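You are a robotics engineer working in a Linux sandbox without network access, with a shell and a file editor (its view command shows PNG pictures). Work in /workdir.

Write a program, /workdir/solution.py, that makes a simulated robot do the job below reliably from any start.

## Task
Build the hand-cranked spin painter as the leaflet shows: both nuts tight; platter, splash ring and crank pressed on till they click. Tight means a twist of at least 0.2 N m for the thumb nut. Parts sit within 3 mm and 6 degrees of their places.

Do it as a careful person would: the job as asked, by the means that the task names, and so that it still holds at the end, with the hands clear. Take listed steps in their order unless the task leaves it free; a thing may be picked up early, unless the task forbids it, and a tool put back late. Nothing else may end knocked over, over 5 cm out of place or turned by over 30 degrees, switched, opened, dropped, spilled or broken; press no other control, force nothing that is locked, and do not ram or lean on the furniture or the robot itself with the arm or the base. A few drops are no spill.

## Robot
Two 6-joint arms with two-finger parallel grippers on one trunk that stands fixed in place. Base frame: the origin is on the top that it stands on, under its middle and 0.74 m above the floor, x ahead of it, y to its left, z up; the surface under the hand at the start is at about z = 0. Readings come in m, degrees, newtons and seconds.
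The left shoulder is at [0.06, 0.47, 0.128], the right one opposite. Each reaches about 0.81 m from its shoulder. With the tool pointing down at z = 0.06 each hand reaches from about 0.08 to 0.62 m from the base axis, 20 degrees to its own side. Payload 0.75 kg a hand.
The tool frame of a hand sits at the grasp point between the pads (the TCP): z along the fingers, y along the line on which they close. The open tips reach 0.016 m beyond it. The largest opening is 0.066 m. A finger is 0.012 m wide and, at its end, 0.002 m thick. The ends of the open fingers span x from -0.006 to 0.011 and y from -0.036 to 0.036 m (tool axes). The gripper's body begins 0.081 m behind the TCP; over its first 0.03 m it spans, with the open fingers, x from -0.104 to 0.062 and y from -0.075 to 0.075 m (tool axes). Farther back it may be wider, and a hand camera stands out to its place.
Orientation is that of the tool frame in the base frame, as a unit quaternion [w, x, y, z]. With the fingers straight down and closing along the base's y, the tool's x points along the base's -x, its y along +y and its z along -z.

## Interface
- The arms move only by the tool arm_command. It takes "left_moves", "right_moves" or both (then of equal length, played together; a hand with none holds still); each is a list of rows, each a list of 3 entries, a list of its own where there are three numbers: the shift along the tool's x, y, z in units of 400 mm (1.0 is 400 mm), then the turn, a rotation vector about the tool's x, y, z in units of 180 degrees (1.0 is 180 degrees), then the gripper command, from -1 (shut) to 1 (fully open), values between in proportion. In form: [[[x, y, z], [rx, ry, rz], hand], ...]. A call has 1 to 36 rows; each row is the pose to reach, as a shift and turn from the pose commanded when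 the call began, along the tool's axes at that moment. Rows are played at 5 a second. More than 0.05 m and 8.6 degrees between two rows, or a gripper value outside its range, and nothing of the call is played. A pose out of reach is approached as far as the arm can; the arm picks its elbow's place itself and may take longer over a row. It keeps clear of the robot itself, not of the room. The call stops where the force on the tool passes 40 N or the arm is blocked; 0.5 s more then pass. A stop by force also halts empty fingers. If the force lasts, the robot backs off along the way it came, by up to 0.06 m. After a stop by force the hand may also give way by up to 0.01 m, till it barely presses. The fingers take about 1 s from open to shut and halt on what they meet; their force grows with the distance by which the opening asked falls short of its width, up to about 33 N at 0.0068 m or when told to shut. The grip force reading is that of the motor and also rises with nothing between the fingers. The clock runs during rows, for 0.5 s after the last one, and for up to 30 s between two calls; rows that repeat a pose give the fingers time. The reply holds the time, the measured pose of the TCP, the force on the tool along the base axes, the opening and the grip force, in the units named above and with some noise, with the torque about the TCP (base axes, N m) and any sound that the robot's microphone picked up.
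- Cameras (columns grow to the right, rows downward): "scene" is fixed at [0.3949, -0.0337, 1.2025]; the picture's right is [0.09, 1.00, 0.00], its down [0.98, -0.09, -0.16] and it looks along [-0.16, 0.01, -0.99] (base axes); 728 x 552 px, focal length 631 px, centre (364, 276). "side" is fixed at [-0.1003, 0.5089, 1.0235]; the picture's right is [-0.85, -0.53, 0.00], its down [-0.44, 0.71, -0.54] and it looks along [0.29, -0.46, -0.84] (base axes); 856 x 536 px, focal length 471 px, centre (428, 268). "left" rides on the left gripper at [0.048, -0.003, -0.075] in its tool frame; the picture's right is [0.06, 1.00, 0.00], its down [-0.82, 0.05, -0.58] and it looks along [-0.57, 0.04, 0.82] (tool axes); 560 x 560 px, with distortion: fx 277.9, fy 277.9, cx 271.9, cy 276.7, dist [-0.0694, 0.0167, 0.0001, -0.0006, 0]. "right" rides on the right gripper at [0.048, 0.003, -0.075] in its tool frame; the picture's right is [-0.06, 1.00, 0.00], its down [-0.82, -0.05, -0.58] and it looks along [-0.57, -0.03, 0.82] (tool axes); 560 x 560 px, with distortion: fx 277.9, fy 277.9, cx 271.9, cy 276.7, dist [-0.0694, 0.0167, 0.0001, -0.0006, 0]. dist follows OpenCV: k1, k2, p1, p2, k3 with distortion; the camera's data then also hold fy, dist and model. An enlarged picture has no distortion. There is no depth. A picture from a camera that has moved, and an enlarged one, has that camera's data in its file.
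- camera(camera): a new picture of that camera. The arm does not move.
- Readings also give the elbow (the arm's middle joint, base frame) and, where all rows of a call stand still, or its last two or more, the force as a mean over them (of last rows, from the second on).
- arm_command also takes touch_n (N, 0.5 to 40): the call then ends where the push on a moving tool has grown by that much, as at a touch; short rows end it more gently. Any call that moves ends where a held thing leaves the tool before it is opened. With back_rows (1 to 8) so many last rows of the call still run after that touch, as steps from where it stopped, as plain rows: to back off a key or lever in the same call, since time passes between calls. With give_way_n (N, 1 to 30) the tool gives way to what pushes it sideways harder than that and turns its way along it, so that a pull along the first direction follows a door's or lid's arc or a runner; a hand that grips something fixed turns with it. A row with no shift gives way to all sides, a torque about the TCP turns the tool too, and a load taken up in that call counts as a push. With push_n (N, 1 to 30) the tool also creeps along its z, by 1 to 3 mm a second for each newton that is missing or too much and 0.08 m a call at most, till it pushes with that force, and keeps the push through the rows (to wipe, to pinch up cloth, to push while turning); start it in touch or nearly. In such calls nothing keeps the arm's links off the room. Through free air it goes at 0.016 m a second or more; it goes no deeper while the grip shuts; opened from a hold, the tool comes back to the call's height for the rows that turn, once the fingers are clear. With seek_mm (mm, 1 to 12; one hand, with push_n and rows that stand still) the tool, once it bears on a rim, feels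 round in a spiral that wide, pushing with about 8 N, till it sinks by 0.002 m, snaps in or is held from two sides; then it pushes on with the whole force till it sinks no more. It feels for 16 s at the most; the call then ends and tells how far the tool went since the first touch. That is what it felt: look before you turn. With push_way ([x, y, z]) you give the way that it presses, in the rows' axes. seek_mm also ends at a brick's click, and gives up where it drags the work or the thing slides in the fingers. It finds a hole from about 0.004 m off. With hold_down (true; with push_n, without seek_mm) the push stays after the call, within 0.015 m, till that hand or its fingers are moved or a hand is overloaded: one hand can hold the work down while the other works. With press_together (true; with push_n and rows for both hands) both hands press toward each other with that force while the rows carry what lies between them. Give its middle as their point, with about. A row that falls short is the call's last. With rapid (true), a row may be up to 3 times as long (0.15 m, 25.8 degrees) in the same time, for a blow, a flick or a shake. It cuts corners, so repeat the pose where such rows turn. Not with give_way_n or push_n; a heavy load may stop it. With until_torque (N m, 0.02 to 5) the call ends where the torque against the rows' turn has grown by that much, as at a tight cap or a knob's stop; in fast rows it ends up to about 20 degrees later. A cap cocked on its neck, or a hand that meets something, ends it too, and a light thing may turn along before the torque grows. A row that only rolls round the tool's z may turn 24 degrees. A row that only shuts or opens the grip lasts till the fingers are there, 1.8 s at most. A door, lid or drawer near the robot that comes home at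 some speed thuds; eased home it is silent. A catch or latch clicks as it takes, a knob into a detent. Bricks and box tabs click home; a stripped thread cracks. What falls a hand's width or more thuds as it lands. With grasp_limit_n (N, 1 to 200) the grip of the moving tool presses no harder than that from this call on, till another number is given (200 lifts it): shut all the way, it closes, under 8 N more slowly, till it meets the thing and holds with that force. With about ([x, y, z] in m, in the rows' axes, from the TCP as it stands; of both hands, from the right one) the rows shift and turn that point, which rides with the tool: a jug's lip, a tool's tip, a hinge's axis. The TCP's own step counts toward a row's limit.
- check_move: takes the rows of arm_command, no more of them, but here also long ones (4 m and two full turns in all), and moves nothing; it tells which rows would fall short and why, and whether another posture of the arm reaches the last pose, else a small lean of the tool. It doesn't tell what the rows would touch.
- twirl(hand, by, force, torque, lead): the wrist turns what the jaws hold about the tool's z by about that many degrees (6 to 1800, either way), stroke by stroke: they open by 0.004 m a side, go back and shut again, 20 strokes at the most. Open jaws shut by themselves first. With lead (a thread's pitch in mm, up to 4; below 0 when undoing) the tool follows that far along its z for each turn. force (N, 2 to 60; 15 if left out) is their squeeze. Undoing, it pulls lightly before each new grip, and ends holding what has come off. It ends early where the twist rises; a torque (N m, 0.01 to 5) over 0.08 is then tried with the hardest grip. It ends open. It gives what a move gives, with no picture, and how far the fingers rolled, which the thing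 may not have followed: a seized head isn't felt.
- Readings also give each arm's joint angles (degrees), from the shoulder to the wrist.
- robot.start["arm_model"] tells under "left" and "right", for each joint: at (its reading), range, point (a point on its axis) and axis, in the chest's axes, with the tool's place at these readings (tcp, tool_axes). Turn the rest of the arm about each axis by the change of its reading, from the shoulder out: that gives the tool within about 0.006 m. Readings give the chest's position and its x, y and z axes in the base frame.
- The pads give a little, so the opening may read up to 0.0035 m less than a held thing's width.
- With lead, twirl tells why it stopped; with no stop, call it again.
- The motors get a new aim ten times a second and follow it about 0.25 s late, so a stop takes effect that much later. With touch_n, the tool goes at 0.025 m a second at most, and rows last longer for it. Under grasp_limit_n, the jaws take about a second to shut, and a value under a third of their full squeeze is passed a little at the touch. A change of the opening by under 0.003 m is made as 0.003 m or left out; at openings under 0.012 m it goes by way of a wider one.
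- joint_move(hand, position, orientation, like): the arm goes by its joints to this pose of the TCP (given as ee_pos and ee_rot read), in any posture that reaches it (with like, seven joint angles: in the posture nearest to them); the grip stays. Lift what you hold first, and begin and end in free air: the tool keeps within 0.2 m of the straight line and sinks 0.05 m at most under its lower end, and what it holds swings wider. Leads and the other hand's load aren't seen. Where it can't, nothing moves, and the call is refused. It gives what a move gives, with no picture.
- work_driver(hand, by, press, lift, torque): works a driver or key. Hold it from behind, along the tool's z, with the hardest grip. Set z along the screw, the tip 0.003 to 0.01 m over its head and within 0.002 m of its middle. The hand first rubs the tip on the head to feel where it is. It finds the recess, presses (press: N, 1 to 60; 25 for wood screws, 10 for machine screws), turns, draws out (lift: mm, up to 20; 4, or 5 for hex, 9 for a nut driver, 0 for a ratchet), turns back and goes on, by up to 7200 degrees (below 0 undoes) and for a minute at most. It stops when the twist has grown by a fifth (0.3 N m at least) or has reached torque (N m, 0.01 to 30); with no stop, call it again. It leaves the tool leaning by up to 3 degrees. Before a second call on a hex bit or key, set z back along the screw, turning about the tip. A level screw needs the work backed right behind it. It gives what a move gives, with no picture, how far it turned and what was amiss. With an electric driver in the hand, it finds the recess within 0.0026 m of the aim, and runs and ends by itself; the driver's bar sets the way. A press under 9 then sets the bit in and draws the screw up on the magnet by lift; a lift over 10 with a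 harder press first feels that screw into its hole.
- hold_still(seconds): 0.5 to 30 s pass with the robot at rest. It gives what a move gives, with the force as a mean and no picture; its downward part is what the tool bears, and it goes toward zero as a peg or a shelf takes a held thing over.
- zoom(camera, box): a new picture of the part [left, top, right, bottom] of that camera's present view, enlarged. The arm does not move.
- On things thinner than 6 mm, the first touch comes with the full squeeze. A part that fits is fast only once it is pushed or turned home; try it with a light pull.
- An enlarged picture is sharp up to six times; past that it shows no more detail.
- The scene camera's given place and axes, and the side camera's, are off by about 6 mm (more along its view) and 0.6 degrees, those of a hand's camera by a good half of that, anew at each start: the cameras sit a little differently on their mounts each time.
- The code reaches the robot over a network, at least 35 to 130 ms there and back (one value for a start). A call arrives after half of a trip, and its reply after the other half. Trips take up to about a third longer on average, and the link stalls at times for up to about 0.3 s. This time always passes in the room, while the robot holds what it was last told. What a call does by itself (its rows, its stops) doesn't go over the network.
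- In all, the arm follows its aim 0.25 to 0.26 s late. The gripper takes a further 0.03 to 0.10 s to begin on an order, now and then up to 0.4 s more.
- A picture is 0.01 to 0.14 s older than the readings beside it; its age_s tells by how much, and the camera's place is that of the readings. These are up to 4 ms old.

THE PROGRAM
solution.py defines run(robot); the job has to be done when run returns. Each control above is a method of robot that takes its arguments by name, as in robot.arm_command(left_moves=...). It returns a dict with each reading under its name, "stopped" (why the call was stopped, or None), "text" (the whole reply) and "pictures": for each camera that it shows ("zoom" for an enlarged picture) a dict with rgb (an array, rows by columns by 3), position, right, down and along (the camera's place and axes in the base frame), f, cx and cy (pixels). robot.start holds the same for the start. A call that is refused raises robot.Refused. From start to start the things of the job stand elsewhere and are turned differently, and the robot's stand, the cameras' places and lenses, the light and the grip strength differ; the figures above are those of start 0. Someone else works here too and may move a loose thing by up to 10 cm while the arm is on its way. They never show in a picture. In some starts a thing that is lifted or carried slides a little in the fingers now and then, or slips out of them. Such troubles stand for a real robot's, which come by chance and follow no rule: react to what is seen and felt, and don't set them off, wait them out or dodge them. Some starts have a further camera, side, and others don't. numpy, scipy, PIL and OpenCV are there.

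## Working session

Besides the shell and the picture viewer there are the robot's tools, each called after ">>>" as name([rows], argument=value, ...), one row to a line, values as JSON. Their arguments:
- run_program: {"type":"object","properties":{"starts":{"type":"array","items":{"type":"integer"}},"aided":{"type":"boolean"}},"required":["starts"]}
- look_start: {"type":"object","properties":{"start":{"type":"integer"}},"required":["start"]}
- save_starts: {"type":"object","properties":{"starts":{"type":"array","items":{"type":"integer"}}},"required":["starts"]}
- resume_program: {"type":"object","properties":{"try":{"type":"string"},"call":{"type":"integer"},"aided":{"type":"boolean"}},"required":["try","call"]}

Start 0 reads:
time: 0.0
left_ee_pos: [0.3531, 0.2229, 0.2239]
left_ee_rot: [-0.009, 0.001, 1.0, 0.006]
left_force: [0.2, -0.1, -0.1]
left_ft_torque: [0.02, 0.0, -0.01]
left_grip_width: 0.0661
left_grasp_force: 0.0
left_joint angles: [40.1, 5.5, 0.0, 84.0, 0.1, 91.8, 39.9]
left_elbow: [0.127, 0.413, 0.421]
right_ee_pos: [0.3307, -0.1197, 0.2231]
right_ee_rot: [-0.006, -0.004, 1.0, -0.009]
right_force: [-0.5, -0.1, -0.5]
right_ft_torque: [0.01, -0.01, -0.02]
right_grip_width: 0.0661
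right_grasp_force: 0.2
right_joint angles: [52.3, 17.7, 0.0, 67.1, 0.0, 96.4, 51.9]
right_elbow: [0.1511, -0.3529, 0.396]
chest position: [0.0001, 0.0001, 0.1283]
chest axes: [[1.0, 0.0004, 0.0], [-0.0004, 1.0, 0.0], [0.0, 0.0, 1.0]]
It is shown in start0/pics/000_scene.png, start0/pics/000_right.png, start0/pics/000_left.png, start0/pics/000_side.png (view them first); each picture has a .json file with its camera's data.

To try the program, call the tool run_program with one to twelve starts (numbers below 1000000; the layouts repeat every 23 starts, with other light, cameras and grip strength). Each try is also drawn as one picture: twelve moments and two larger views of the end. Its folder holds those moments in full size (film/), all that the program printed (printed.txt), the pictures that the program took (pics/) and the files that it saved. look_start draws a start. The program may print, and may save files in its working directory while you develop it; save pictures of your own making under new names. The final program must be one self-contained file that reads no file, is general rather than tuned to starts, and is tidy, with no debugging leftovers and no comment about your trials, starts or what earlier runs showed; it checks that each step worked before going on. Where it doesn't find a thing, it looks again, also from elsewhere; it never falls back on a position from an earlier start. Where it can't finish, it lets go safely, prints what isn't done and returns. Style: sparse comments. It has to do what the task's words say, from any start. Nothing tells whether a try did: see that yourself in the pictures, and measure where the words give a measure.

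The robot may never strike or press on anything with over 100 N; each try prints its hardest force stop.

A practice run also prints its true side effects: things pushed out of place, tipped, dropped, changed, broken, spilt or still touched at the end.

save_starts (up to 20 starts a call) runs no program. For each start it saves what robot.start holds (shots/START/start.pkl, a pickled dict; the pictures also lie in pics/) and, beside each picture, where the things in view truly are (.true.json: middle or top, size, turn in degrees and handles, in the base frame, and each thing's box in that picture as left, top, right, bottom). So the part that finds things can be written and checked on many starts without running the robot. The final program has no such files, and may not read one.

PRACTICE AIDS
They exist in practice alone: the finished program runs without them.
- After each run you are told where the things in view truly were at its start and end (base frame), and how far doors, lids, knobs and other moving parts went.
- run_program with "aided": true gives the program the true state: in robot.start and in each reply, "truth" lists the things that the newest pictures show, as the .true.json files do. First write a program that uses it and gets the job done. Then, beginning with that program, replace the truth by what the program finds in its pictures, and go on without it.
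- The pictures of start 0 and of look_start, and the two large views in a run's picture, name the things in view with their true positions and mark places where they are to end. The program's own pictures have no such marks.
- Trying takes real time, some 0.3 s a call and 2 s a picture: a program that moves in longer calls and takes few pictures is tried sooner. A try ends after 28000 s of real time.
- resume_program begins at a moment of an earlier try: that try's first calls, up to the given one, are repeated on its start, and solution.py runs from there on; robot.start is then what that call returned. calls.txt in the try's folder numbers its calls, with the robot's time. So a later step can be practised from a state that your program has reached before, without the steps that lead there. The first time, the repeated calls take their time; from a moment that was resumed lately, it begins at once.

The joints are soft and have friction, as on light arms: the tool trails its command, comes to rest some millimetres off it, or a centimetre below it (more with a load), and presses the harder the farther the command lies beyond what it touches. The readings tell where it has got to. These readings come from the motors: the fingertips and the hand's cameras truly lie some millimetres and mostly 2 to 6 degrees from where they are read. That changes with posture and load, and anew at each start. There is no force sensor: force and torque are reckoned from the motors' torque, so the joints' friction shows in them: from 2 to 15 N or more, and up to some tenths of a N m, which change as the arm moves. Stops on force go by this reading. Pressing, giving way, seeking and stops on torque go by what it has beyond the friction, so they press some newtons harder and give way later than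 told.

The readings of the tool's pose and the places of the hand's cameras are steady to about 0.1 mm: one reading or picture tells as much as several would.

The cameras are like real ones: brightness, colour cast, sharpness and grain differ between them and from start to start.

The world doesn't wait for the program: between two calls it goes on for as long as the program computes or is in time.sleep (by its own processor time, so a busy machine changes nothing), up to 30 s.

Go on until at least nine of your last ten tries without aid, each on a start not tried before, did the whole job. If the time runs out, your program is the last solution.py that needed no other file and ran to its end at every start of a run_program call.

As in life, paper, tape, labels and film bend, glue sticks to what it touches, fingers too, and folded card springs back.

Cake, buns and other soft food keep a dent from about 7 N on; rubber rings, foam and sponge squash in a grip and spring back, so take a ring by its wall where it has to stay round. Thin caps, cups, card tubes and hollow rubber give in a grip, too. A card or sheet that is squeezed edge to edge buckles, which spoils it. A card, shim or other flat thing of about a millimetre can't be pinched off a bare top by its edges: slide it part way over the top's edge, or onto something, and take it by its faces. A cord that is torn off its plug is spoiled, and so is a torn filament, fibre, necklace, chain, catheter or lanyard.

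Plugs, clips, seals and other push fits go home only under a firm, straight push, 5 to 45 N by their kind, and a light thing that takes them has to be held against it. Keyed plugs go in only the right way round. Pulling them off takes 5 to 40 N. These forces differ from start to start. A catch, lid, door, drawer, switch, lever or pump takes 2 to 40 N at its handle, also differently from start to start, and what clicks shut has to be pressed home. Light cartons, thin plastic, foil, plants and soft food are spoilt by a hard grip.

```bash
cd /workdir; ls -laR . | head -50; nproc; free -g; python3 -c "import numpy, scipy, cv2, PIL; print(numpy.__version__, scipy.__version__, cv2.__version__)"; for f in start0/pics/*.json; do echo $f; cat $f; echo; done
```

```text
.:
total 16
drwxr-xr-x  4 agent agent 4096 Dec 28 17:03 .
drwxr-xr-x 22 root  root  4096 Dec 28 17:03 ..
drwxr-xr-x  2 agent agent 4096 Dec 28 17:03 pics
drwxr-xr-x  3 agent agent 4096 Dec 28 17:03 start0

./pics:
total 8
drwxr-xr-x 2 agent agent 4096 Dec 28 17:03 .
drwxr-xr-x 4 agent agent 4096 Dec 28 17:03 ..

./start0:
total 12
drwxr-xr-x 3 agent agent 4096 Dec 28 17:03 .
drwxr-xr-x 4 agent agent 4096 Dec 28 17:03 ..
drwxr-xr-x 2 agent agent 4096 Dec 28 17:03 pics

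./start0/pics:
total 2164
drwxr-xr-x 2 agent agent   4096 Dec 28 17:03 .
drwxr-xr-x 3 agent agent   4096 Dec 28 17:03 ..
-rw-r--r-- 1 agent agent    275 Jan  1  1970 000_left.json
-rw-r--r-- 1 agent agent 442547 Jan  1  1970 000_left.png
-rw-r--r-- 1 agent agent    280 Jan  1  1970 000_right.json
-rw-r--r-- 1 agent agent 493209 Jan  1  1970 000_right.png
-rw-r--r-- 1 agent agent    198 Jan  1  1970 000_scene.json
-rw-r--r-- 1 agent agent 650323 Jan  1  1970 000_scene.png
-rw-r--r-- 1 agent agent    200 Jan  1  1970 000_side.json
-rw-r--r-- 1 agent agent 596898 Jan  1  1970 000_side.png
2
               total        used        free      shared  buff/cache   available
Mem:               3           0           3           0           0           3
Swap:              0           0           0
2.3.5 1.16.1 4.12.0
start0/pics/000_left.json
{"position": [0.3058, 0.2188, 0.299], "right": [-0.0563, 0.9983, 0.016], "down": [0.8271, 0.0376, 0.5607], "along": [0.5592, 0.0448, -0.8279], "f": 277.9, "cx": 271.9, "cy": 276.7, "fy": 277.9, "dist": [-0.0694, 0.0167, 0.0001, -0.0006, 0], "model": "radial", "age_s": 0.047}
start0/pics/000_right.json
{"position": [0.2829, -0.1159, 0.2989], "right": [0.0544, 0.9984, -0.0165], "down": [0.8241, -0.0356, 0.5654], "along": [0.5638, -0.0444, -0.8247], "f": 277.9, "cx": 271.9, "cy": 276.7, "fy": 277.9, "dist": [-0.0694, 0.0167, 0.0001, -0.0006, 0], "model": "radial", "age_s": 0.048}
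start0/pics/000_scene.json
{"position": [0.3949, -0.0337, 1.2025], "right": [0.0877, 0.9961, 0.0], "down": [0.9825, -0.0865, -0.1648], "along": [-0.1641, 0.0144, -0.9863], "f": 631.2, "cx": 364.0, "cy": 276.0, "age_s": 0.048}
start0/pics/000_side.json
{"position": [-0.1003, 0.5089, 1.0235], "right": [-0.8501, -0.5266, 0.0], "down": [-0.4424, 0.7141, -0.5425], "along": [0.2857, -0.4612, -0.8401], "f": 470.9, "cx": 428.0, "cy": 268.0, "age_s": 0.046}
```

View /workdir/start0/pics/000_scene.png

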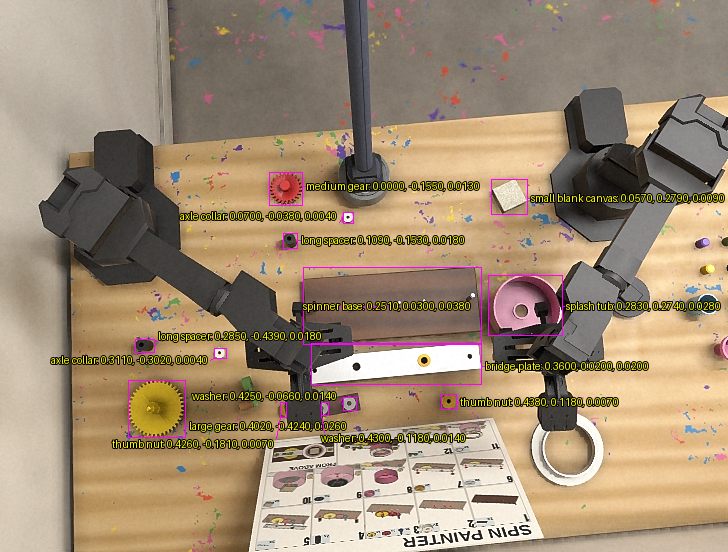

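View /workdir/start0/pics/000_side.png

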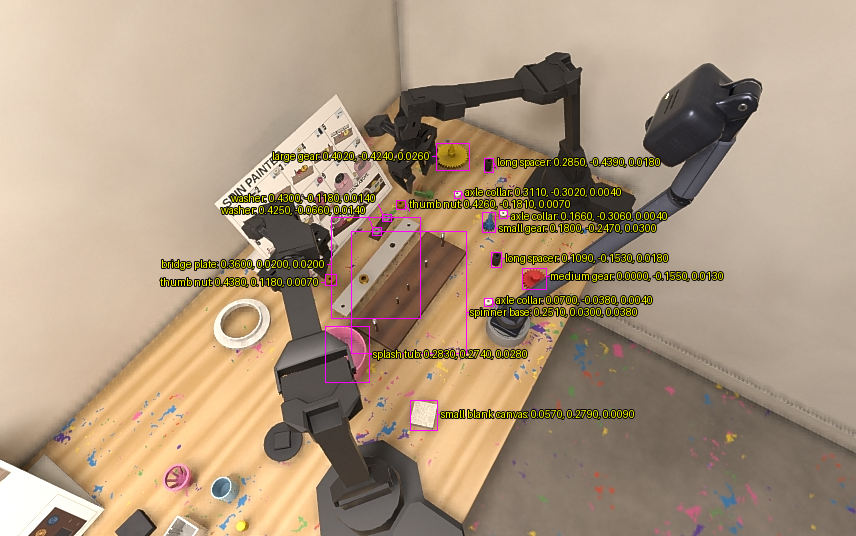

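View /workdir/start0/pics/000_left.png

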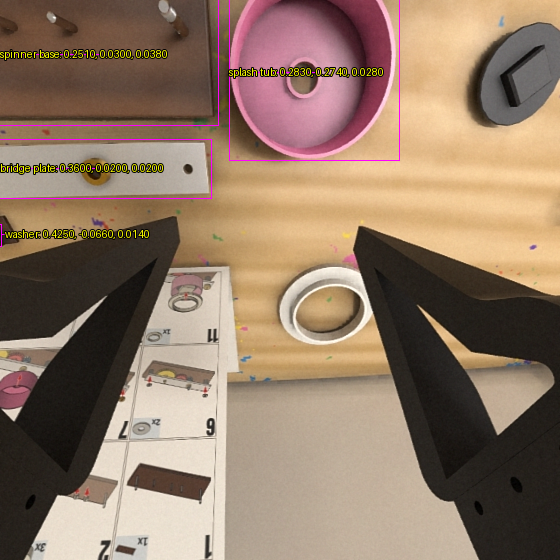

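View /workdir/start0/pics/000_right.png

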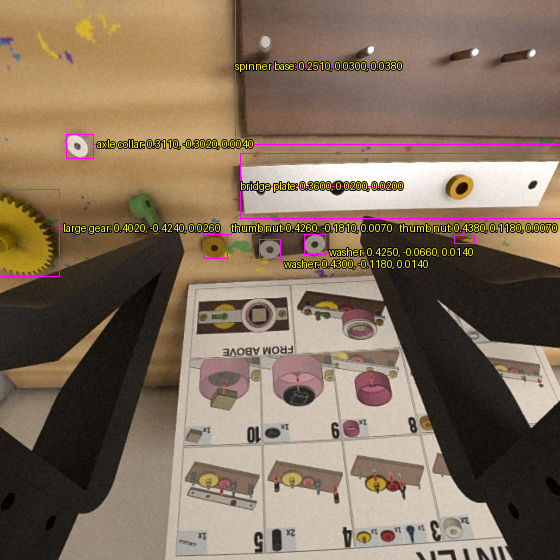

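>>> save_starts(starts=[0,1,2,3,4,5,6,7,8,9,10,11])

```text
shots/0: start.pkl, pics/000_scene.true.json, pics/000_right.true.json, pics/000_left.true.json, pics/000_side.true.json
shots/1: start.pkl, pics/000_scene.true.json, pics/000_right.true.json, pics/000_left.true.json, pics/000_side.true.json
shots/2: start.pkl, pics/000_scene.true.json, pics/000_right.true.json, pics/000_left.true.json, pics/000_side.true.json
shots/3: start.pkl, pics/000_scene.true.json, pics/000_right.true.json, pics/000_left.true.json, pics/000_side.true.json
shots/4: start.pkl, pics/000_scene.true.json, pics/000_right.true.json, pics/000_left.true.json, pics/000_side.true.json
shots/5: start.pkl, pics/000_scene.true.json, pics/000_right.true.json, pics/000_left.true.json, pics/000_side.true.json
shots/6: start.pkl, pics/000_scene.true.json, pics/000_right.true.json, pics/000_left.true.json, pics/000_side.true.json
shots/7: start.pkl, pics/000_scene.true.json, pics/000_right.true.json, pics/000_left.true.json, pics/000_side.true.json
shots/8: start.pkl, pics/000_scene.true.json, pics/000_right.true.json, pics/000_left.true.json, pics/000_side.true.json
shots/9: start.pkl, pics/000_scene.true.json, pics/000_right.true.json, pics/000_left.true.json, pics/000_side.true.json
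shots/10: start.pkl, pics/000_scene.true.json, pics/000_right.true.json, pics/000_left.true.json, pics/000_side.true.json
shots/11: start.pkl, pics/000_scene.true.json, pics/000_right.true.json, pics/000_left.true.json, pics/000_side.true.json
```

```bash
cd /workdir; cat > solution.py <<'EOF'
import numpy as np
def run(robot):
    s = robot.start
    for k, v in s.items():
        if k not in ("pictures",):
            print(k, ":", v)
    print({k: {kk: (vv if kk != 'rgb' else vv.shape) for kk, vv in v.items()} for k, v in s["pictures"].items()})
    print([m for m in dir(robot) if not m.startswith('_')])
    r = robot.zoom(camera="scene", box=[240, 410, 540, 552])
    print(r["text"])
    r = robot.zoom(camera="right", box=[170, 270, 460, 560])
    r = robot.zoom(camera="left", box=[0, 260, 260, 560])
    r = robot.zoom(camera="side", box=[200, 90, 420, 270])
    print({k: {kk: (vv if kk != 'rgb' else vv.shape) for kk, vv in v.items()} for k, v in r["pictures"].items()})
EOF
```

```text
(no output)
```

>>> run_program(starts=[0], aided=true)

```text
start 0: the program ran to its end; ended at 0 s after 4 calls; force stops 0; side effects: none; picture: runs/002_start0/film.png
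truly, at the start (base frame, m): spinner base middle [0.251, 0.03, 0.038], turned -91.0 degrees; axle collar middle [0.311, -0.302, 0.004], turned -151.0 degrees; axle collar middle [0.07, -0.038, 0.004], turned 64.0 degrees; axle collar middle [0.166, -0.306, 0.004], turned 166.0 degrees; large gear middle [0.402, -0.424, 0.026], turned -46.0 degrees; medium gear middle [0.0, -0.155, 0.013], turned 2.0 degrees; small gear middle [0.18, -0.247, 0.03], turned 178.0 degrees; bridge plate middle [0.36, 0.02, 0.02], turned -90.0 degrees; long spacer middle [0.109, -0.153, 0.018], turned 59.0 degrees; washer middle [0.425, -0.066, 0.014], turned -85.0 degrees; long spacer middle [0.285, -0.439, 0.018], turned 59.0 degrees; washer middle [0.43, -0.118, 0.014], turned -85.0 degrees; splash tub middle [0.283, 0.274, 0.028], turned -90.0 degrees; small blank canvas middle [0.057, 0.279, 0.009], turned -160.0 degrees; thumb nut middle [0.426, -0.181, 0.007], turned 162.0 degrees; thumb nut middle [0.438, 0.118, 0.007], turned 62.0 degrees
truly, at the end (base frame, m): spinner base middle [0.251, 0.03, 0.038], turned -91.0 degrees; axle collar middle [0.311, -0.302, 0.004], turned -151.0 degrees; axle collar middle [0.07, -0.038, 0.004], turned 64.0 degrees; axle collar middle [0.166, -0.306, 0.004], turned 166.0 degrees; large gear middle [0.402, -0.424, 0.026], turned -46.0 degrees; medium gear middle [0.0, -0.155, 0.013], turned 2.0 degrees; small gear middle [0.18, -0.247, 0.03], turned 178.0 degrees; bridge plate middle [0.36, 0.02, 0.02], turned -90.0 degrees; long spacer middle [0.109, -0.153, 0.018], turned 59.0 degrees; washer middle [0.425, -0.066, 0.014], turned -85.0 degrees; long spacer middle [0.285, -0.439, 0.018], turned 59.0 degrees; washer middle [0.43, -0.118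, 0.014], turned -85.0 degrees; splash tub middle [0.283, 0.274, 0.028], turned -90.0 degrees; small blank canvas middle [0.057, 0.279, 0.009], turned -160.0 degrees; thumb nut middle [0.426, -0.181, 0.007], turned 162.0 degrees; thumb nut middle [0.438, 0.118, 0.007], turned 62.0 degrees
e, False, False, False, False, False, False], 'tcp': [0.3534, 0.2229, 0.0958], 'tool_axes': [[-0.9998, 0.0014, 0.0173], [0.0016, 0.9999, 0.013], [-0.0173, 0.013, -0.9998]]}, 'right': {'at': [52.31, 17.69, 0.0, 67.14, -0.04, 96.43, 51.86], 'range': [[-175.0, 175.0], [-104.0, 70.0], [0.0, 0.0], [2.0, 178.0], [-175.0, 175.0], [-105.0, 126.0], [-175.0, 175.0]], 'point': [[0.06, -0.47, -0.048], [0.06, -0.47, 0.0], [0.06, -0.47, 0.0], [0.1504, -0.3529, 0.2677], [0.2722, -0.1953, 0.2858], [0.3331, -0.1165, 0.2948], [0.3317, -0.1184, 0.1901]], 'axis': [[0.0, 0.0, 1.0], [-0.7914, 0.6113, 0.0], [0.0, 0.0, 0.0], [-0.7914, 0.6113, 0.0], [0.6088, 0.7882, 0.0901], [-0.7913, 0.6114, -0.0007], [-0.0129, -0.0178, -0.9998]], 'slides': [False, False, False, False, False, False, False], 'tcp': [0.3306, -0.12, 0.0951], 'tool_axes': [[-0.9999, -0.007, 0.0122], [-0.0072, 0.9998, -0.0177], [-0.0121, -0.0178, -0.9998]]}}
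{'scene': {'position': array([ 0.3949, -0.0337,  1.2025]), 'right': array([0.0877, 0.9961, 0.    ]), 'down': array([ 0.9825, -0.0865, -0.1648]), 'along': array([-0.1641,  0.0144, -0.9863]), 'f': 631.2, 'cx': 364.0, 'cy': 276.0, 'age_s': 0.048, 'rgb': (552, 728, 3)}, 'right': {'position': array([ 0.2829, -0.1159,  0.2989]), 'right': array([ 0.0544,  0.9984, -0.0165]), 'down': array([ 0.8241, -0.0356,  0.5654]), 'along': array([ 0.5638, -0.0444, -0.8247]), 'f': 277.9, 'cx': 271.9, 'cy': 276.7, 'fy': 277.9, 'dist': array([-0.0694,  0.0167,  0.0001, -0.0006,  0.    ]), 'model': 'radial', 'age_s': 0.048, 'rgb': (560, 560, 3)}, 'left': {'position': array([0.3058, 0.2188, 0.299 ]), 'right': array([-0.0563,  0.9983,  0.016 ]), 'down': array([0.8271, 0.0376, 0.5607]), 'along': array([ 0.5592,  0.0448, -0.8279]), 'f': 277.9, 'cx': 271.9, 'cy': 276.7, 'fy': 277.9, 'dist': array([-0.0694,  0.0167,  0.0001, -0.0006,  0.    ]), 'model': 'radial', 'age_s': 0.047, 'rgb': (560, 560, 3)}, 'side': {'position': array([-0.1003,  0.5089,  1.0235]), 'right': array([-0.8501, -0.5266,  0.    ]), 'down': array([-0.4424,  0.7141, -0.5425]), 'along': array([ 0.2857, -0.4612, -0.8401]), 'f': 470.9, 'cx': 428.0, 'cy': 268.0, 'age_s': 0.046, 'rgb': (536, 856, 3)}}
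['Refused', 'start']
2.43 times; it has an f, cx and cy of its own
{'zoom': {'position': array([-0.1003,  0.5089,  1.0235]), 'right': array([-0.8501, -0.5266,  0.    ]), 'down': array([-0.4424,  0.7141, -0.5425]), 'along': array([ 0.2857, -0.4612, -0.8401]), 'f': 1402.2, 'cx': 779.4, 'cy': 530.0, 'age_s': 0.04, 'rgb': (536, 856, 3)}}
```

```bash
cd /workdir; ls -R runs/002_start0; cat runs/002_start0/printed.txt | cut -c1-3000; cat runs/002_start0/calls.txt; cat shots/0/pics/000_scene.true.json
```

```text
runs/002_start0:
calls.txt
film
film.png
pics
printed.txt
solution.py

runs/002_start0/film:
00_0s.png
01_0s.png
02_0s.png
03_0s.png
04_0s.png
05_0s.png
06_0s.png
07_0s.png
08_0s.png
09_0s.png
10_0s.png
11_0s.png

runs/002_start0/pics:
000_left.json
000_left.png
000_right.json
000_right.png
000_scene.json
000_scene.png
000_side.json
000_side.png
001_zoom.json
001_zoom.png
002_zoom.json
002_zoom.png
003_zoom.json
003_zoom.png
004_zoom.json
004_zoom.png
stopped : None
text : time: 0.0
left_ee_pos: [0.3531, 0.2229, 0.2239]
left_ee_rot: [-0.009, 0.001, 1.0, 0.006]
left_force: [0.2, -0.1, -0.1]
left_ft_torque: [0.02, 0.0, -0.01]
left_grip_width: 0.0661
left_grasp_force: 0.0
left_joint angles: [40.1, 5.5, 0.0, 84.0, 0.1, 91.8, 39.9]
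left_elbow: [0.127, 0.413, 0.421]
right_ee_pos: [0.3307, -0.1197, 0.2231]
right_ee_rot: [-0.006, -0.004, 1.0, -0.009]
right_force: [-0.5, -0.1, -0.5]
right_ft_torque: [0.01, -0.01, -0.02]
right_grip_width: 0.0661
right_grasp_force: 0.2
right_joint angles: [52.3, 17.7, 0.0, 67.1, 0.0, 96.4, 51.9]
right_elbow: [0.1511, -0.3529, 0.396]
chest position: [0.0001, 0.0001, 0.1283]
chest axes: [[1.0, 0.0004, 0.0], [-0.0004, 1.0, 0.0], [0.0, 0.0, 1.0]]
time : 0.0
left_ee_pos : [0.3531, 0.2229, 0.2239]
left_ee_rot : [-0.009, 0.001, 1.0, 0.006]
left_force : [0.2, -0.1, -0.1]
left_ft_torque : [0.02, 0.0, -0.01]
left_grip_width : 0.0661
left_grasp_force : 0.0
left_joint angles : [40.1, 5.5, 0.0, 84.0, 0.1, 91.8, 39.9]
left_elbow : [0.127, 0.413, 0.421]
right_ee_pos : [0.3307, -0.1197, 0.2231]
right_ee_rot : [-0.006, -0.004, 1.0, -0.009]
right_force : [-0.5, -0.1, -0.5]
right_ft_torque : [0.01, -0.01, -0.02]
right_grip_width : 0.0661
right_grasp_force : 0.2
right_joint angles : [52.3, 17.7, 0.0, 67.1, 0.0, 96.4, 51.9]
right_elbow : [0.1511, -0.3529, 0.396]
chest position : [0.0001, 0.0001, 0.1283]
chest axes : [[1.0, 0.0004, 0.0], [-0.0004, 1.0, 0.0], [0.0, 0.0, 1.0]]
truth : [{'name': 'spinner base', 'centre': [0.251, 0.03, 0.038], 'size': [0.33, 0.125, 0.076], 'yaw': -91.0, 'tilt': 0, 'foot_top_z': [0.0, 0.076]}, {'name': 'axle collar', 'centre': [0.311, -0.302, 0.004], 'size': [0.02, 0.02, 0.008], 'yaw': -151.0, 'tilt': 0, 'foot_top_z': [0.0, 0.008]}, {'name': 'axle collar', 'centre': [0.07, -0.038, 0.004], 'size': [0.02, 0.02, 0.008], 'yaw': 64.0, 'tilt': 0, 'foot_top_z': [0.0, 0.008]}, {'name': 'axle collar', 'centre': [0.166, -0.306, 0.004], 'size': [0.02, 0.02, 0.008], 'yaw': 166.0, 'tilt': 0, 'foot_top_z': [0.0, 0.008]}, {'name': 'large gear', 'centre': [0.402, -0.424, 0.026],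 'size': [0.104, 0.104, 0.052], 'yaw': -46.0, 'tilt': 0, 'foot_top_z': [0.0, 0.052]}, {'name': 'medium gear', 'centre': [0.0, -0.155, 0.013], 'size': [0.064, 0.064, 0.026], 'yaw': 2.0, 'tilt': 0, 'foot_top_z': [0.0, 0.026]}, {'name': 'small gear', 'centre': [0.18, -0.247, 0.03], 'size': [0.034, 0.034, 0.06], 'yaw': 178.0, 'tilt': 0, 'foot_top_z': [0.0, 0.06]}, {'name': 'bridge plate', 'centre': [0.36, 0.02, 0.02], 'size': [0.326, 0.048, 0.017], 'yaw': -90.0, 'tilt': 0, 'foot_top_z': [0.012, 0.029]}, {'name': 'long spacer', 'centre': [0.109, -0.153, 0.018], 'size': [0.022, 0.022, 0.035], 'yaw': 59.0, 'tilt': 0, 'foot_top_z': [0.0, 0.035]}, {'name': 'washer', 'centre': [0.425, -0.066, 0.014], 'size': [0.024, 0.024, 0.002], 'yaw': -85.0, 'tilt': 0, 'foot_top_z': [0.013, 0.015]}, {'name': 'long spacer', 'centre': [0.285, -0.439, 0.018], 'size': [0.022, 0.022, 0.035], 'yaw': 59.0, 'tilt': 0, 'foot_top_z': [0.0, 0.035]}, {'name': 'washer', 'centre': [0.43, -0.118, 0.014], 'size': [0.024, 0.024, 0.002], 'yaw': -85.0, 'tilt': 0, 'foot_top_z': [0.013, 0.015]}, {'name': 'splash tub', 'centre': [0.283, 0.274, 0.028], 'size': [0.124, 0.124, 0.056], 'yaw': -90.0, 'tilt': 0, 'foot_top_z': [0.0, 0.056]}, {'name': 'small blank canvas', 'centre': [0.057, 0.279, 0.009], 'size': [0.05, 0.05, 0.018], 'yaw': -160.0, 'tilt': 0, 'foot_top_z': [0.0, 0.018]}, {'name': 'thumb nut', 'centre': [0.426, -0.181, 0.007], 'size': [0.027, 0.027, 0.013], 'yaw': 162.0, 'tilt': 0, 'foot_top_z': [0.0, 0.013]}, {'name': 'thumb nut', 'centre': [0.438, 0.118, 0.007], 'size': [0.027, 0.027, 0.013], 'yaw': 62.0, 'tilt': 0, 'foot_top_z': [0.0, 0.013]}]
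arm_model : {'left': {'at': [40.07, 5.49, 0.0, 84.02, 0.1, 91.76, 39.94], 'range': [[-175.0, 175.0], [-104.0, 70.0], [0.0, 0.0], [2.0, 178.0], [-175.0, 175.0], [-105.0, 126.0], [-175.0, 175.0]], 'point': [[0.06, 0.47, -0.048], [0.06, 0.47, 0.0], [0.06, 0.47, 0.0], [0.1273, 0.4134, 0.293], [0.2804, 0.2846, 0.2947], [0.3569, 0.2203, 0.2955], [0.355, 0.2216, 0.1908]], 'axis': [[0.0, 0.0, -1.0], [0.6437, 0.7653, 0.0], [0.0, 0.0, 0.0], [0.6437, 0.7653, 0.0], [-0.7653, 0.6437, -0.0085], [0.6437, 0.7653, -0.0017], [0.0181, -0.013, 0.9998]], 'slides': [False, False, False, False, False, False, False], 'tcp': [0.3534, 0.2229, 0.0958], 'tool_axes': [[-0.9998, 0.0014, 0.0173], [0.0016, 0.9999, 0.013], [-0.0173, 0.013, -0.9998]]}, 'right': {'at': [52.31, 17.69, 0.0, 67.14, -0.04, 96.43, 51.86], 'range': [[-175.0, 175.0], [-104.0, 70.0], [0.0, 0.0], [2.0, 178.0], [-175.0, 175.0], [-105.0, 126.0], [-175.0, 175.0]], 'point': [[0.06, -0.47, -0.048], [0.06, -0.47, 0.0], [0.06, -0.47, 0.0], [0.1504, -0.3529, 0.2677], [0.2722, -0.1953, 0.2858], [0.3331, -0.1165, 0.2948], [0.3317, -0.1184, 0.1901]], 'axis': [[0.0, 0.0, 1.0], [-0.7914, 0.6113, 0.0], [0.0, 0.0, 0.0], [-0.7914, 0.6113, 0.0], [0.6088, 0.7882, 0.0901], [-0.7913, 0.6114, -0.0007], [-0.0129, -0.0178, -0.9998]], 'slides': [False, False, False, False, False, False, False], 'tcp': [0.3306, -0.12, 0.0951], 'tool_axes': [[-0.9999, -0.007, 0.0122], [-0.0072, 0.9998, -0.0177], [-0.0121, -0.0178, -0.9998]]}}
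{'scene': {'position': array([ 0.3949, -0.0337,  1.2025]), 'right': array([0.0877, 0.9961, 0.    ]), 'down': array([ 0.9825, -0.0865, -0.1648]), 'along': array([-0.1641,  0.0144, -0.9863]), 'f': 631.2, 'cx': 364.0, 'cy': 276.0, 'age_s': 0.048, 'rgb': (552, 728, 3)}, 'right': {'position': array([ 0.2829, -0.1159,  0.2989]), 'right': array([ 0.0544,  0.9984, -0.0165]), 'down': array([ 0.8241, -0.0356,  0.5654]), 'along': array([ 0.5638, -0.0444, -0.8247]), 'f': 277.9, 'cx': 271.9, 'cy': 276.7, 'fy': 277.9, 'dist': array([-0.0694,  0.0167,  0.0001, -0.0006,  0.    ]), 'model': 'radial', 'age_s': 0.048, 'rgb': (560, 560, 3)}, 'left': {'position': array([0.3058, 0.2188, 0.299 ]), 'right': array([-0.0563,  0.9983,  0.016 ]), 'down': array([0.8271, 0.0376, 0.5607]), 'along': array([ 0.5592,  0.0448, -0.8279]), 'f': 277.9, 'cx': 271.9, 'cy': 276.7, 'fy': 277.9, 'dist': array([-0.0694,  0.0167,  0.0001, -0.0006,  0.    ]), 'model': 'radial', 'age_s': 0.047, 'rgb': (560, 560, 3)}, 'side': {'position': array([-0.1003,  0.5089,  1.0235]), 'right': array([-0.8501, -0.5266,  0.    ]), 'down': array([-0.4424,  0.7141, -0.5425]), 'along': array([ 0.2857, -0.4612, -0.8401]), 'f': 470.9, 'cx': 428.0, 'cy': 268.0, 'age_s': 0.046, 'rgb': (536, 856, 3)}}
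['Refused', 'start']
2.43 times; it has an f, cx and cy of its own
{'zoom': {'position': array([-0.1003,  0.5089,  1.0235]), 'right': array([-0.8501, -0.5266,  0.    ]), 'down': array([-0.4424,  0.7141, -0.5425]), 'along': array([ 0.2857, -0.4612, -0.8401]), 'f': 1402.2, 'cx': 779.4, 'cy': 530.0, 'age_s': 0.04, 'rgb': (536, 856, 3)}}
1 0.1 s zoom
2 0.2 s zoom
3 0.3 s zoom
4 0.4 s zoom
{"time_s": 0.0, "things": [{"name": "spinner base", "centre": [0.251, 0.03, 0.038], "size": [0.33, 0.125, 0.076], "yaw": -91.0, "tilt": 0, "foot_top_z": [0.0, 0.076], "box": [303, 267, 481, 344]}, {"name": "axle collar", "centre": [0.311, -0.302, 0.004], "size": [0.02, 0.02, 0.008], "yaw": -151.0, "tilt": 0, "foot_top_z": [0.0, 0.008], "box": [214, 348, 226, 358]}, {"name": "axle collar", "centre": [0.07, -0.038, 0.004], "size": [0.02, 0.02, 0.008], "yaw": 64.0, "tilt": 0, "foot_top_z": [0.0, 0.008], "box": [343, 212, 353, 223]}, {"name": "axle collar", "centre": [0.166, -0.306, 0.004], "size": [0.02, 0.02, 0.008], "yaw": 166.0, "tilt": 0, "foot_top_z": [0.0, 0.008]}, {"name": "large gear", "centre": [0.402, -0.424, 0.026], "size": [0.104, 0.104, 0.052], "yaw": -46.0, "tilt": 0, "foot_top_z": [0.0, 0.052], "box": [128, 380, 185, 437]}, {"name": "medium gear", "centre": [0.0, -0.155, 0.013], "size": [0.064, 0.064, 0.026], "yaw": 2.0, "tilt": 0, "foot_top_z": [0.0, 0.026], "box": [269, 172, 302, 205]}, {"name": "small gear", "centre": [0.18, -0.247, 0.03], "size": [0.034, 0.034, 0.06], "yaw": 178.0, "tilt": 0, "foot_top_z": [0.0, 0.06]}, {"name": "bridge plate", "centre": [0.36, 0.02, 0.02], "size": [0.326, 0.048, 0.017], "yaw": -90.0, "tilt": 0, "foot_top_z": [0.012, 0.029], "box": [311, 343, 481, 384]}, {"name": "long spacer", "centre": [0.109, -0.153, 0.018], "size": [0.022, 0.022, 0.035],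 "yaw": 59.0, "tilt": 0, "foot_top_z": [0.0, 0.035], "box": [283, 233, 297, 248]}, {"name": "washer", "centre": [0.425, -0.066, 0.014], "size": [0.024, 0.024, 0.002], "yaw": -85.0, "tilt": 0, "foot_top_z": [0.013, 0.015], "box": [343, 397, 356, 410]}, {"name": "long spacer", "centre": [0.285, -0.439, 0.018], "size": [0.022, 0.022, 0.035], "yaw": 59.0, "tilt": 0, "foot_top_z": [0.0, 0.035], "box": [135, 339, 154, 352]}, {"name": "washer", "centre": [0.43, -0.118, 0.014], "size": [0.024, 0.024, 0.002], "yaw": -85.0, "tilt": 0, "foot_top_z": [0.013, 0.015], "box": [321, 402, 328, 415]}, {"name": "splash tub", "centre": [0.283, 0.274, 0.028], "size": [0.124, 0.124, 0.056], "yaw": -90.0, "tilt": 0, "foot_top_z": [0.0, 0.056], "box": [488, 275, 562, 335]}, {"name": "small blank canvas", "centre": [0.057, 0.279, 0.009], "size": [0.05, 0.05, 0.018], "yaw": -160.0, "tilt": 0, "foot_top_z": [0.0, 0.018], "box": [491, 179, 527, 214]}, {"name": "thumb nut", "centre": [0.426, -0.181, 0.007], "size": [0.027, 0.027, 0.013], "yaw": 162.0, "tilt": 0, "foot_top_z": [0.0, 0.013], "box": [280, 402, 286, 417]}, {"name": "thumb nut", "centre": [0.438, 0.118, 0.007], "size": [0.027, 0.027, 0.013], "yaw": 62.0, "tilt": 0, "foot_top_z": [0.0, 0.013], "box": [441, 394, 456, 409]}]}
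```

```bash
cd /workdir; mkdir -p v; python3 -c "
from PIL import Image
for i in (1,2,3):
    im=Image.open(f'runs/002_start0/pics/00{i}_zoom.png').rotate(180); print(im.size); im.resize((im.width*2,im.height*2),Image.LANCZOS).save(f'v/z{i}.png')
"
```

```text
(728, 552)
(560, 560)
(560, 560)
```

View /workdir/v/z1.png

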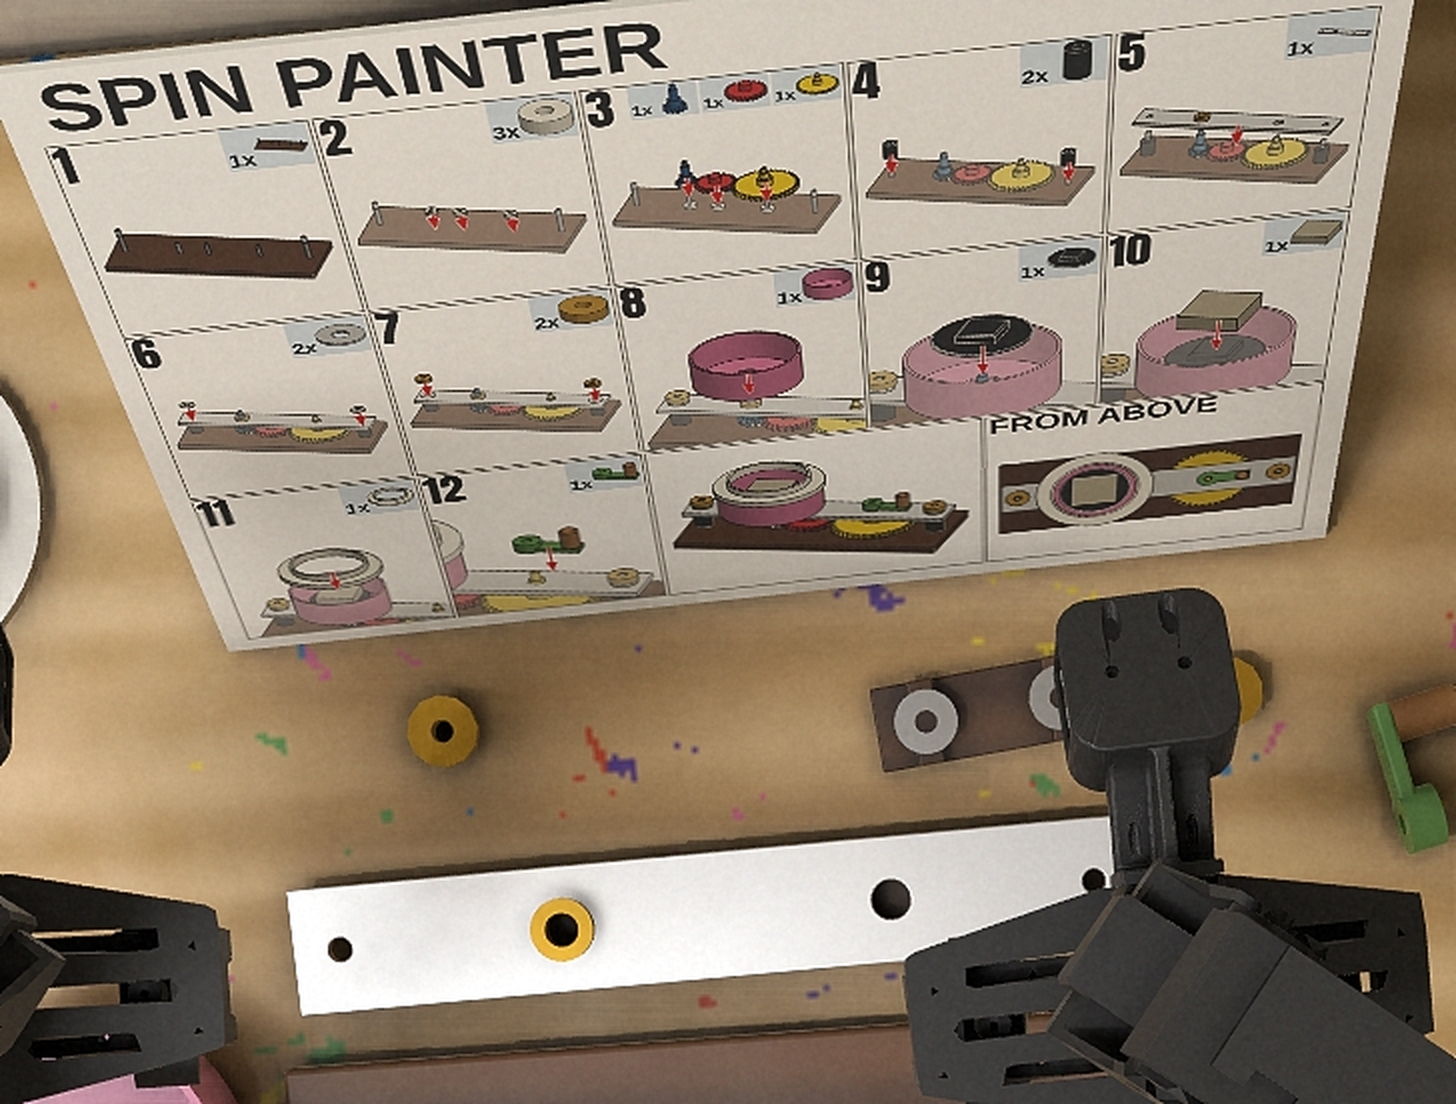

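View /workdir/v/z2.png

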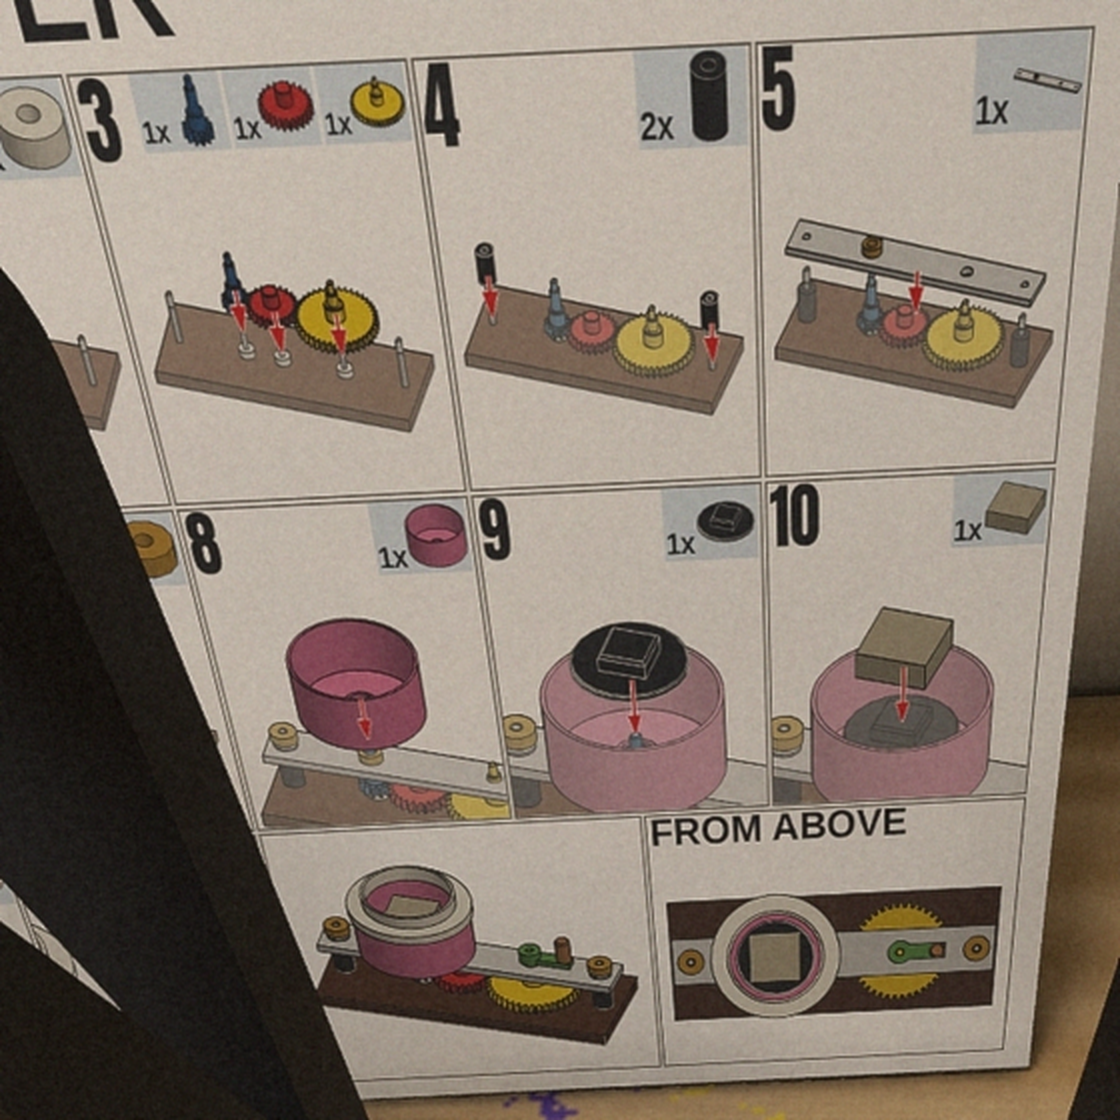

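View /workdir/runs/002_start0/film.png

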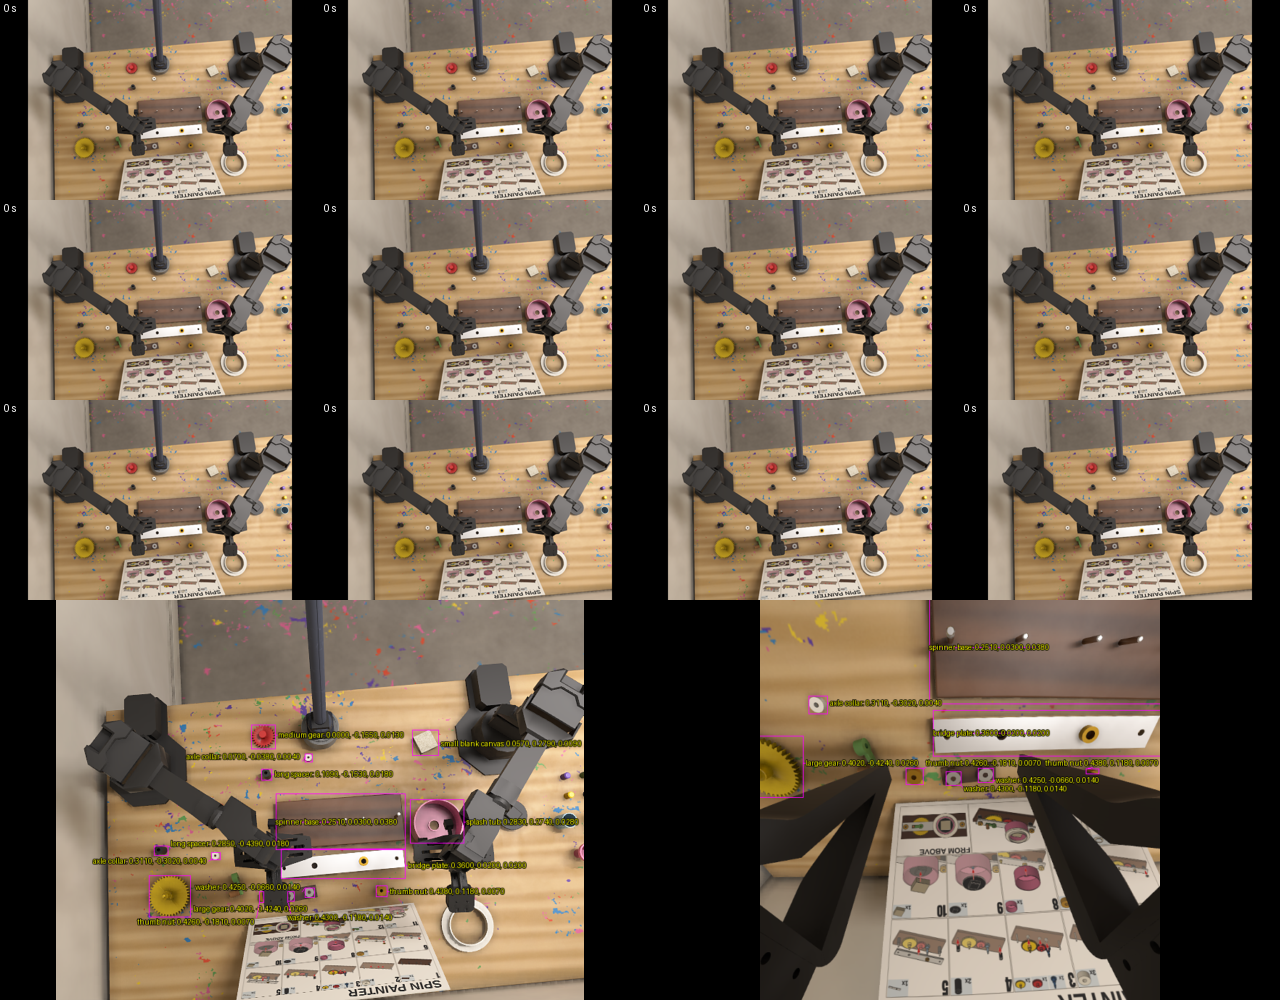

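```bash
cd /workdir; python3 -c "
from PIL import Image
import pickle, numpy as np
for g in range(3):
    W=Image.new('RGB',(1500,1140))
    for k in range(4):
        i=g*4+k
        s=pickle.load(open(f'shots/{i}/start.pkl','rb'))
        im=Image.fromarray(s['pictures']['scene']['rgb'])
        print(i,im.size,list(s['pictures']),s['pictures']['scene']['position'],s['pictures']['scene']['along'],s['pictures']['scene']['f'], s['left_ee_pos'], s['right_ee_pos'], s['chest position'], s['pictures']['left']['f'])
        W.paste(im,((k%2)*750,(k//2)*570))
    W.save(f'v/s{g}.png')
"
```

```text
0 (728, 552) ['scene', 'right', 'left', 'side'] [ 0.3949 -0.0337  1.2025] [-0.1641  0.0144 -0.9863] 631.2 [0.3531, 0.2229, 0.2239] [0.3307, -0.1197, 0.2231] [0.0001, 0.0001, 0.1283] 277.9
1 (728, 552) ['scene', 'right', 'left', 'side'] [0.0608 0.0992 1.1795] [ 0.1818 -0.052  -0.982 ] 642.4 [0.3409, 0.242, 0.2242] [0.2871, -0.0135, 0.222] [0.0001, 0.0001, 0.1278] 277.9
2 (728, 552) ['scene', 'right', 'left', 'side'] [0.5712 0.8798 0.6845] [-0.2875 -0.7395 -0.6087] 696.1 [0.3077, 0.1735, 0.2572] [0.3349, -0.1077, 0.2533] [-0.0001, 0.0, 0.1281] 277.9
3 (728, 552) ['scene', 'right', 'left', 'side'] [0.0843 0.1333 1.1217] [ 0.1805 -0.136  -0.9741] 568.3 [0.328, 0.1299, 0.223] [0.3291, -0.1242, 0.2232] [-0.0, 0.0001, 0.1279] 277.9
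4 (728, 552) ['scene', 'right', 'left', 'side'] [ 0.0649 -0.0204  1.1057] [ 0.2905 -0.0097 -0.9568] 612.2 [0.3215, 0.1479, 0.2468] [0.3135, -0.1638, 0.2778] [0.0, -0.0, 0.1281] 277.9
5 (728, 552) ['scene', 'right', 'left', 'side'] [ 0.1085 -0.313   1.4809] [ 0.1365  0.1406 -0.9806] 758.3 [0.3384, 0.0978, 0.2232] [0.3069, -0.1737, 0.2546] [-0.0001, 0.0002, 0.128] 277.9
6 (728, 552) ['scene', 'right', 'left', 'side'] [-0.0731 -0.1039  1.1162] [ 0.3248  0.0857 -0.9419] 682.8 [0.3144, 0.1613, 0.2543] [0.3434, -0.0735, 0.2224] [-0.0001, 0.0001, 0.1283] 277.9
7 (728, 552) ['scene', 'right', 'left', 'side'] [-0.0243  0.013   1.1657] [ 0.2671 -0.0682 -0.9613] 540.6 [0.3943, 0.469, 0.2021] [0.2971, -0.4059, 0.3252] [0.0001, 0.0001, 0.1282] 277.9
8 (728, 552) ['scene', 'right', 'left', 'side'] [-0.1719 -0.1955  1.4505] [ 0.3036  0.1137 -0.946 ] 758.3 [0.3337, 0.2522, 0.2244] [0.348, -0.0497, 0.2214] [0.0, 0.0001, 0.128] 277.9
9 (728, 552) ['scene', 'right', 'left', 'side'] [-0.0892 -0.2237  1.4225] [ 0.288   0.0694 -0.9551] 758.3 [0.3468, 0.0637, 0.2221] [0.3176, -0.2725, 0.2741] [-0.0001, -0.0001, 0.128] 277.9
10 (728, 552) ['scene', 'right', 'left', 'side'] [-0.0842 -0.0712  1.0958] [ 0.2609  0.0084 -0.9653] 656.9 [0.3332, 0.1159, 0.2225] [0.3158, -0.1575, 0.2474] [0.0, 0.0002, 0.128] 277.9
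11 (728, 552) ['scene', 'right', 'left', 'side'] [-0.0694  0.103   1.1349] [ 0.2861 -0.1087 -0.952 ] 614.7 [0.3222, 0.1444, 0.2468] [0.3213, -0.1466, 0.2773] [-0.0001, -0.0001, 0.1279] 277.9
```

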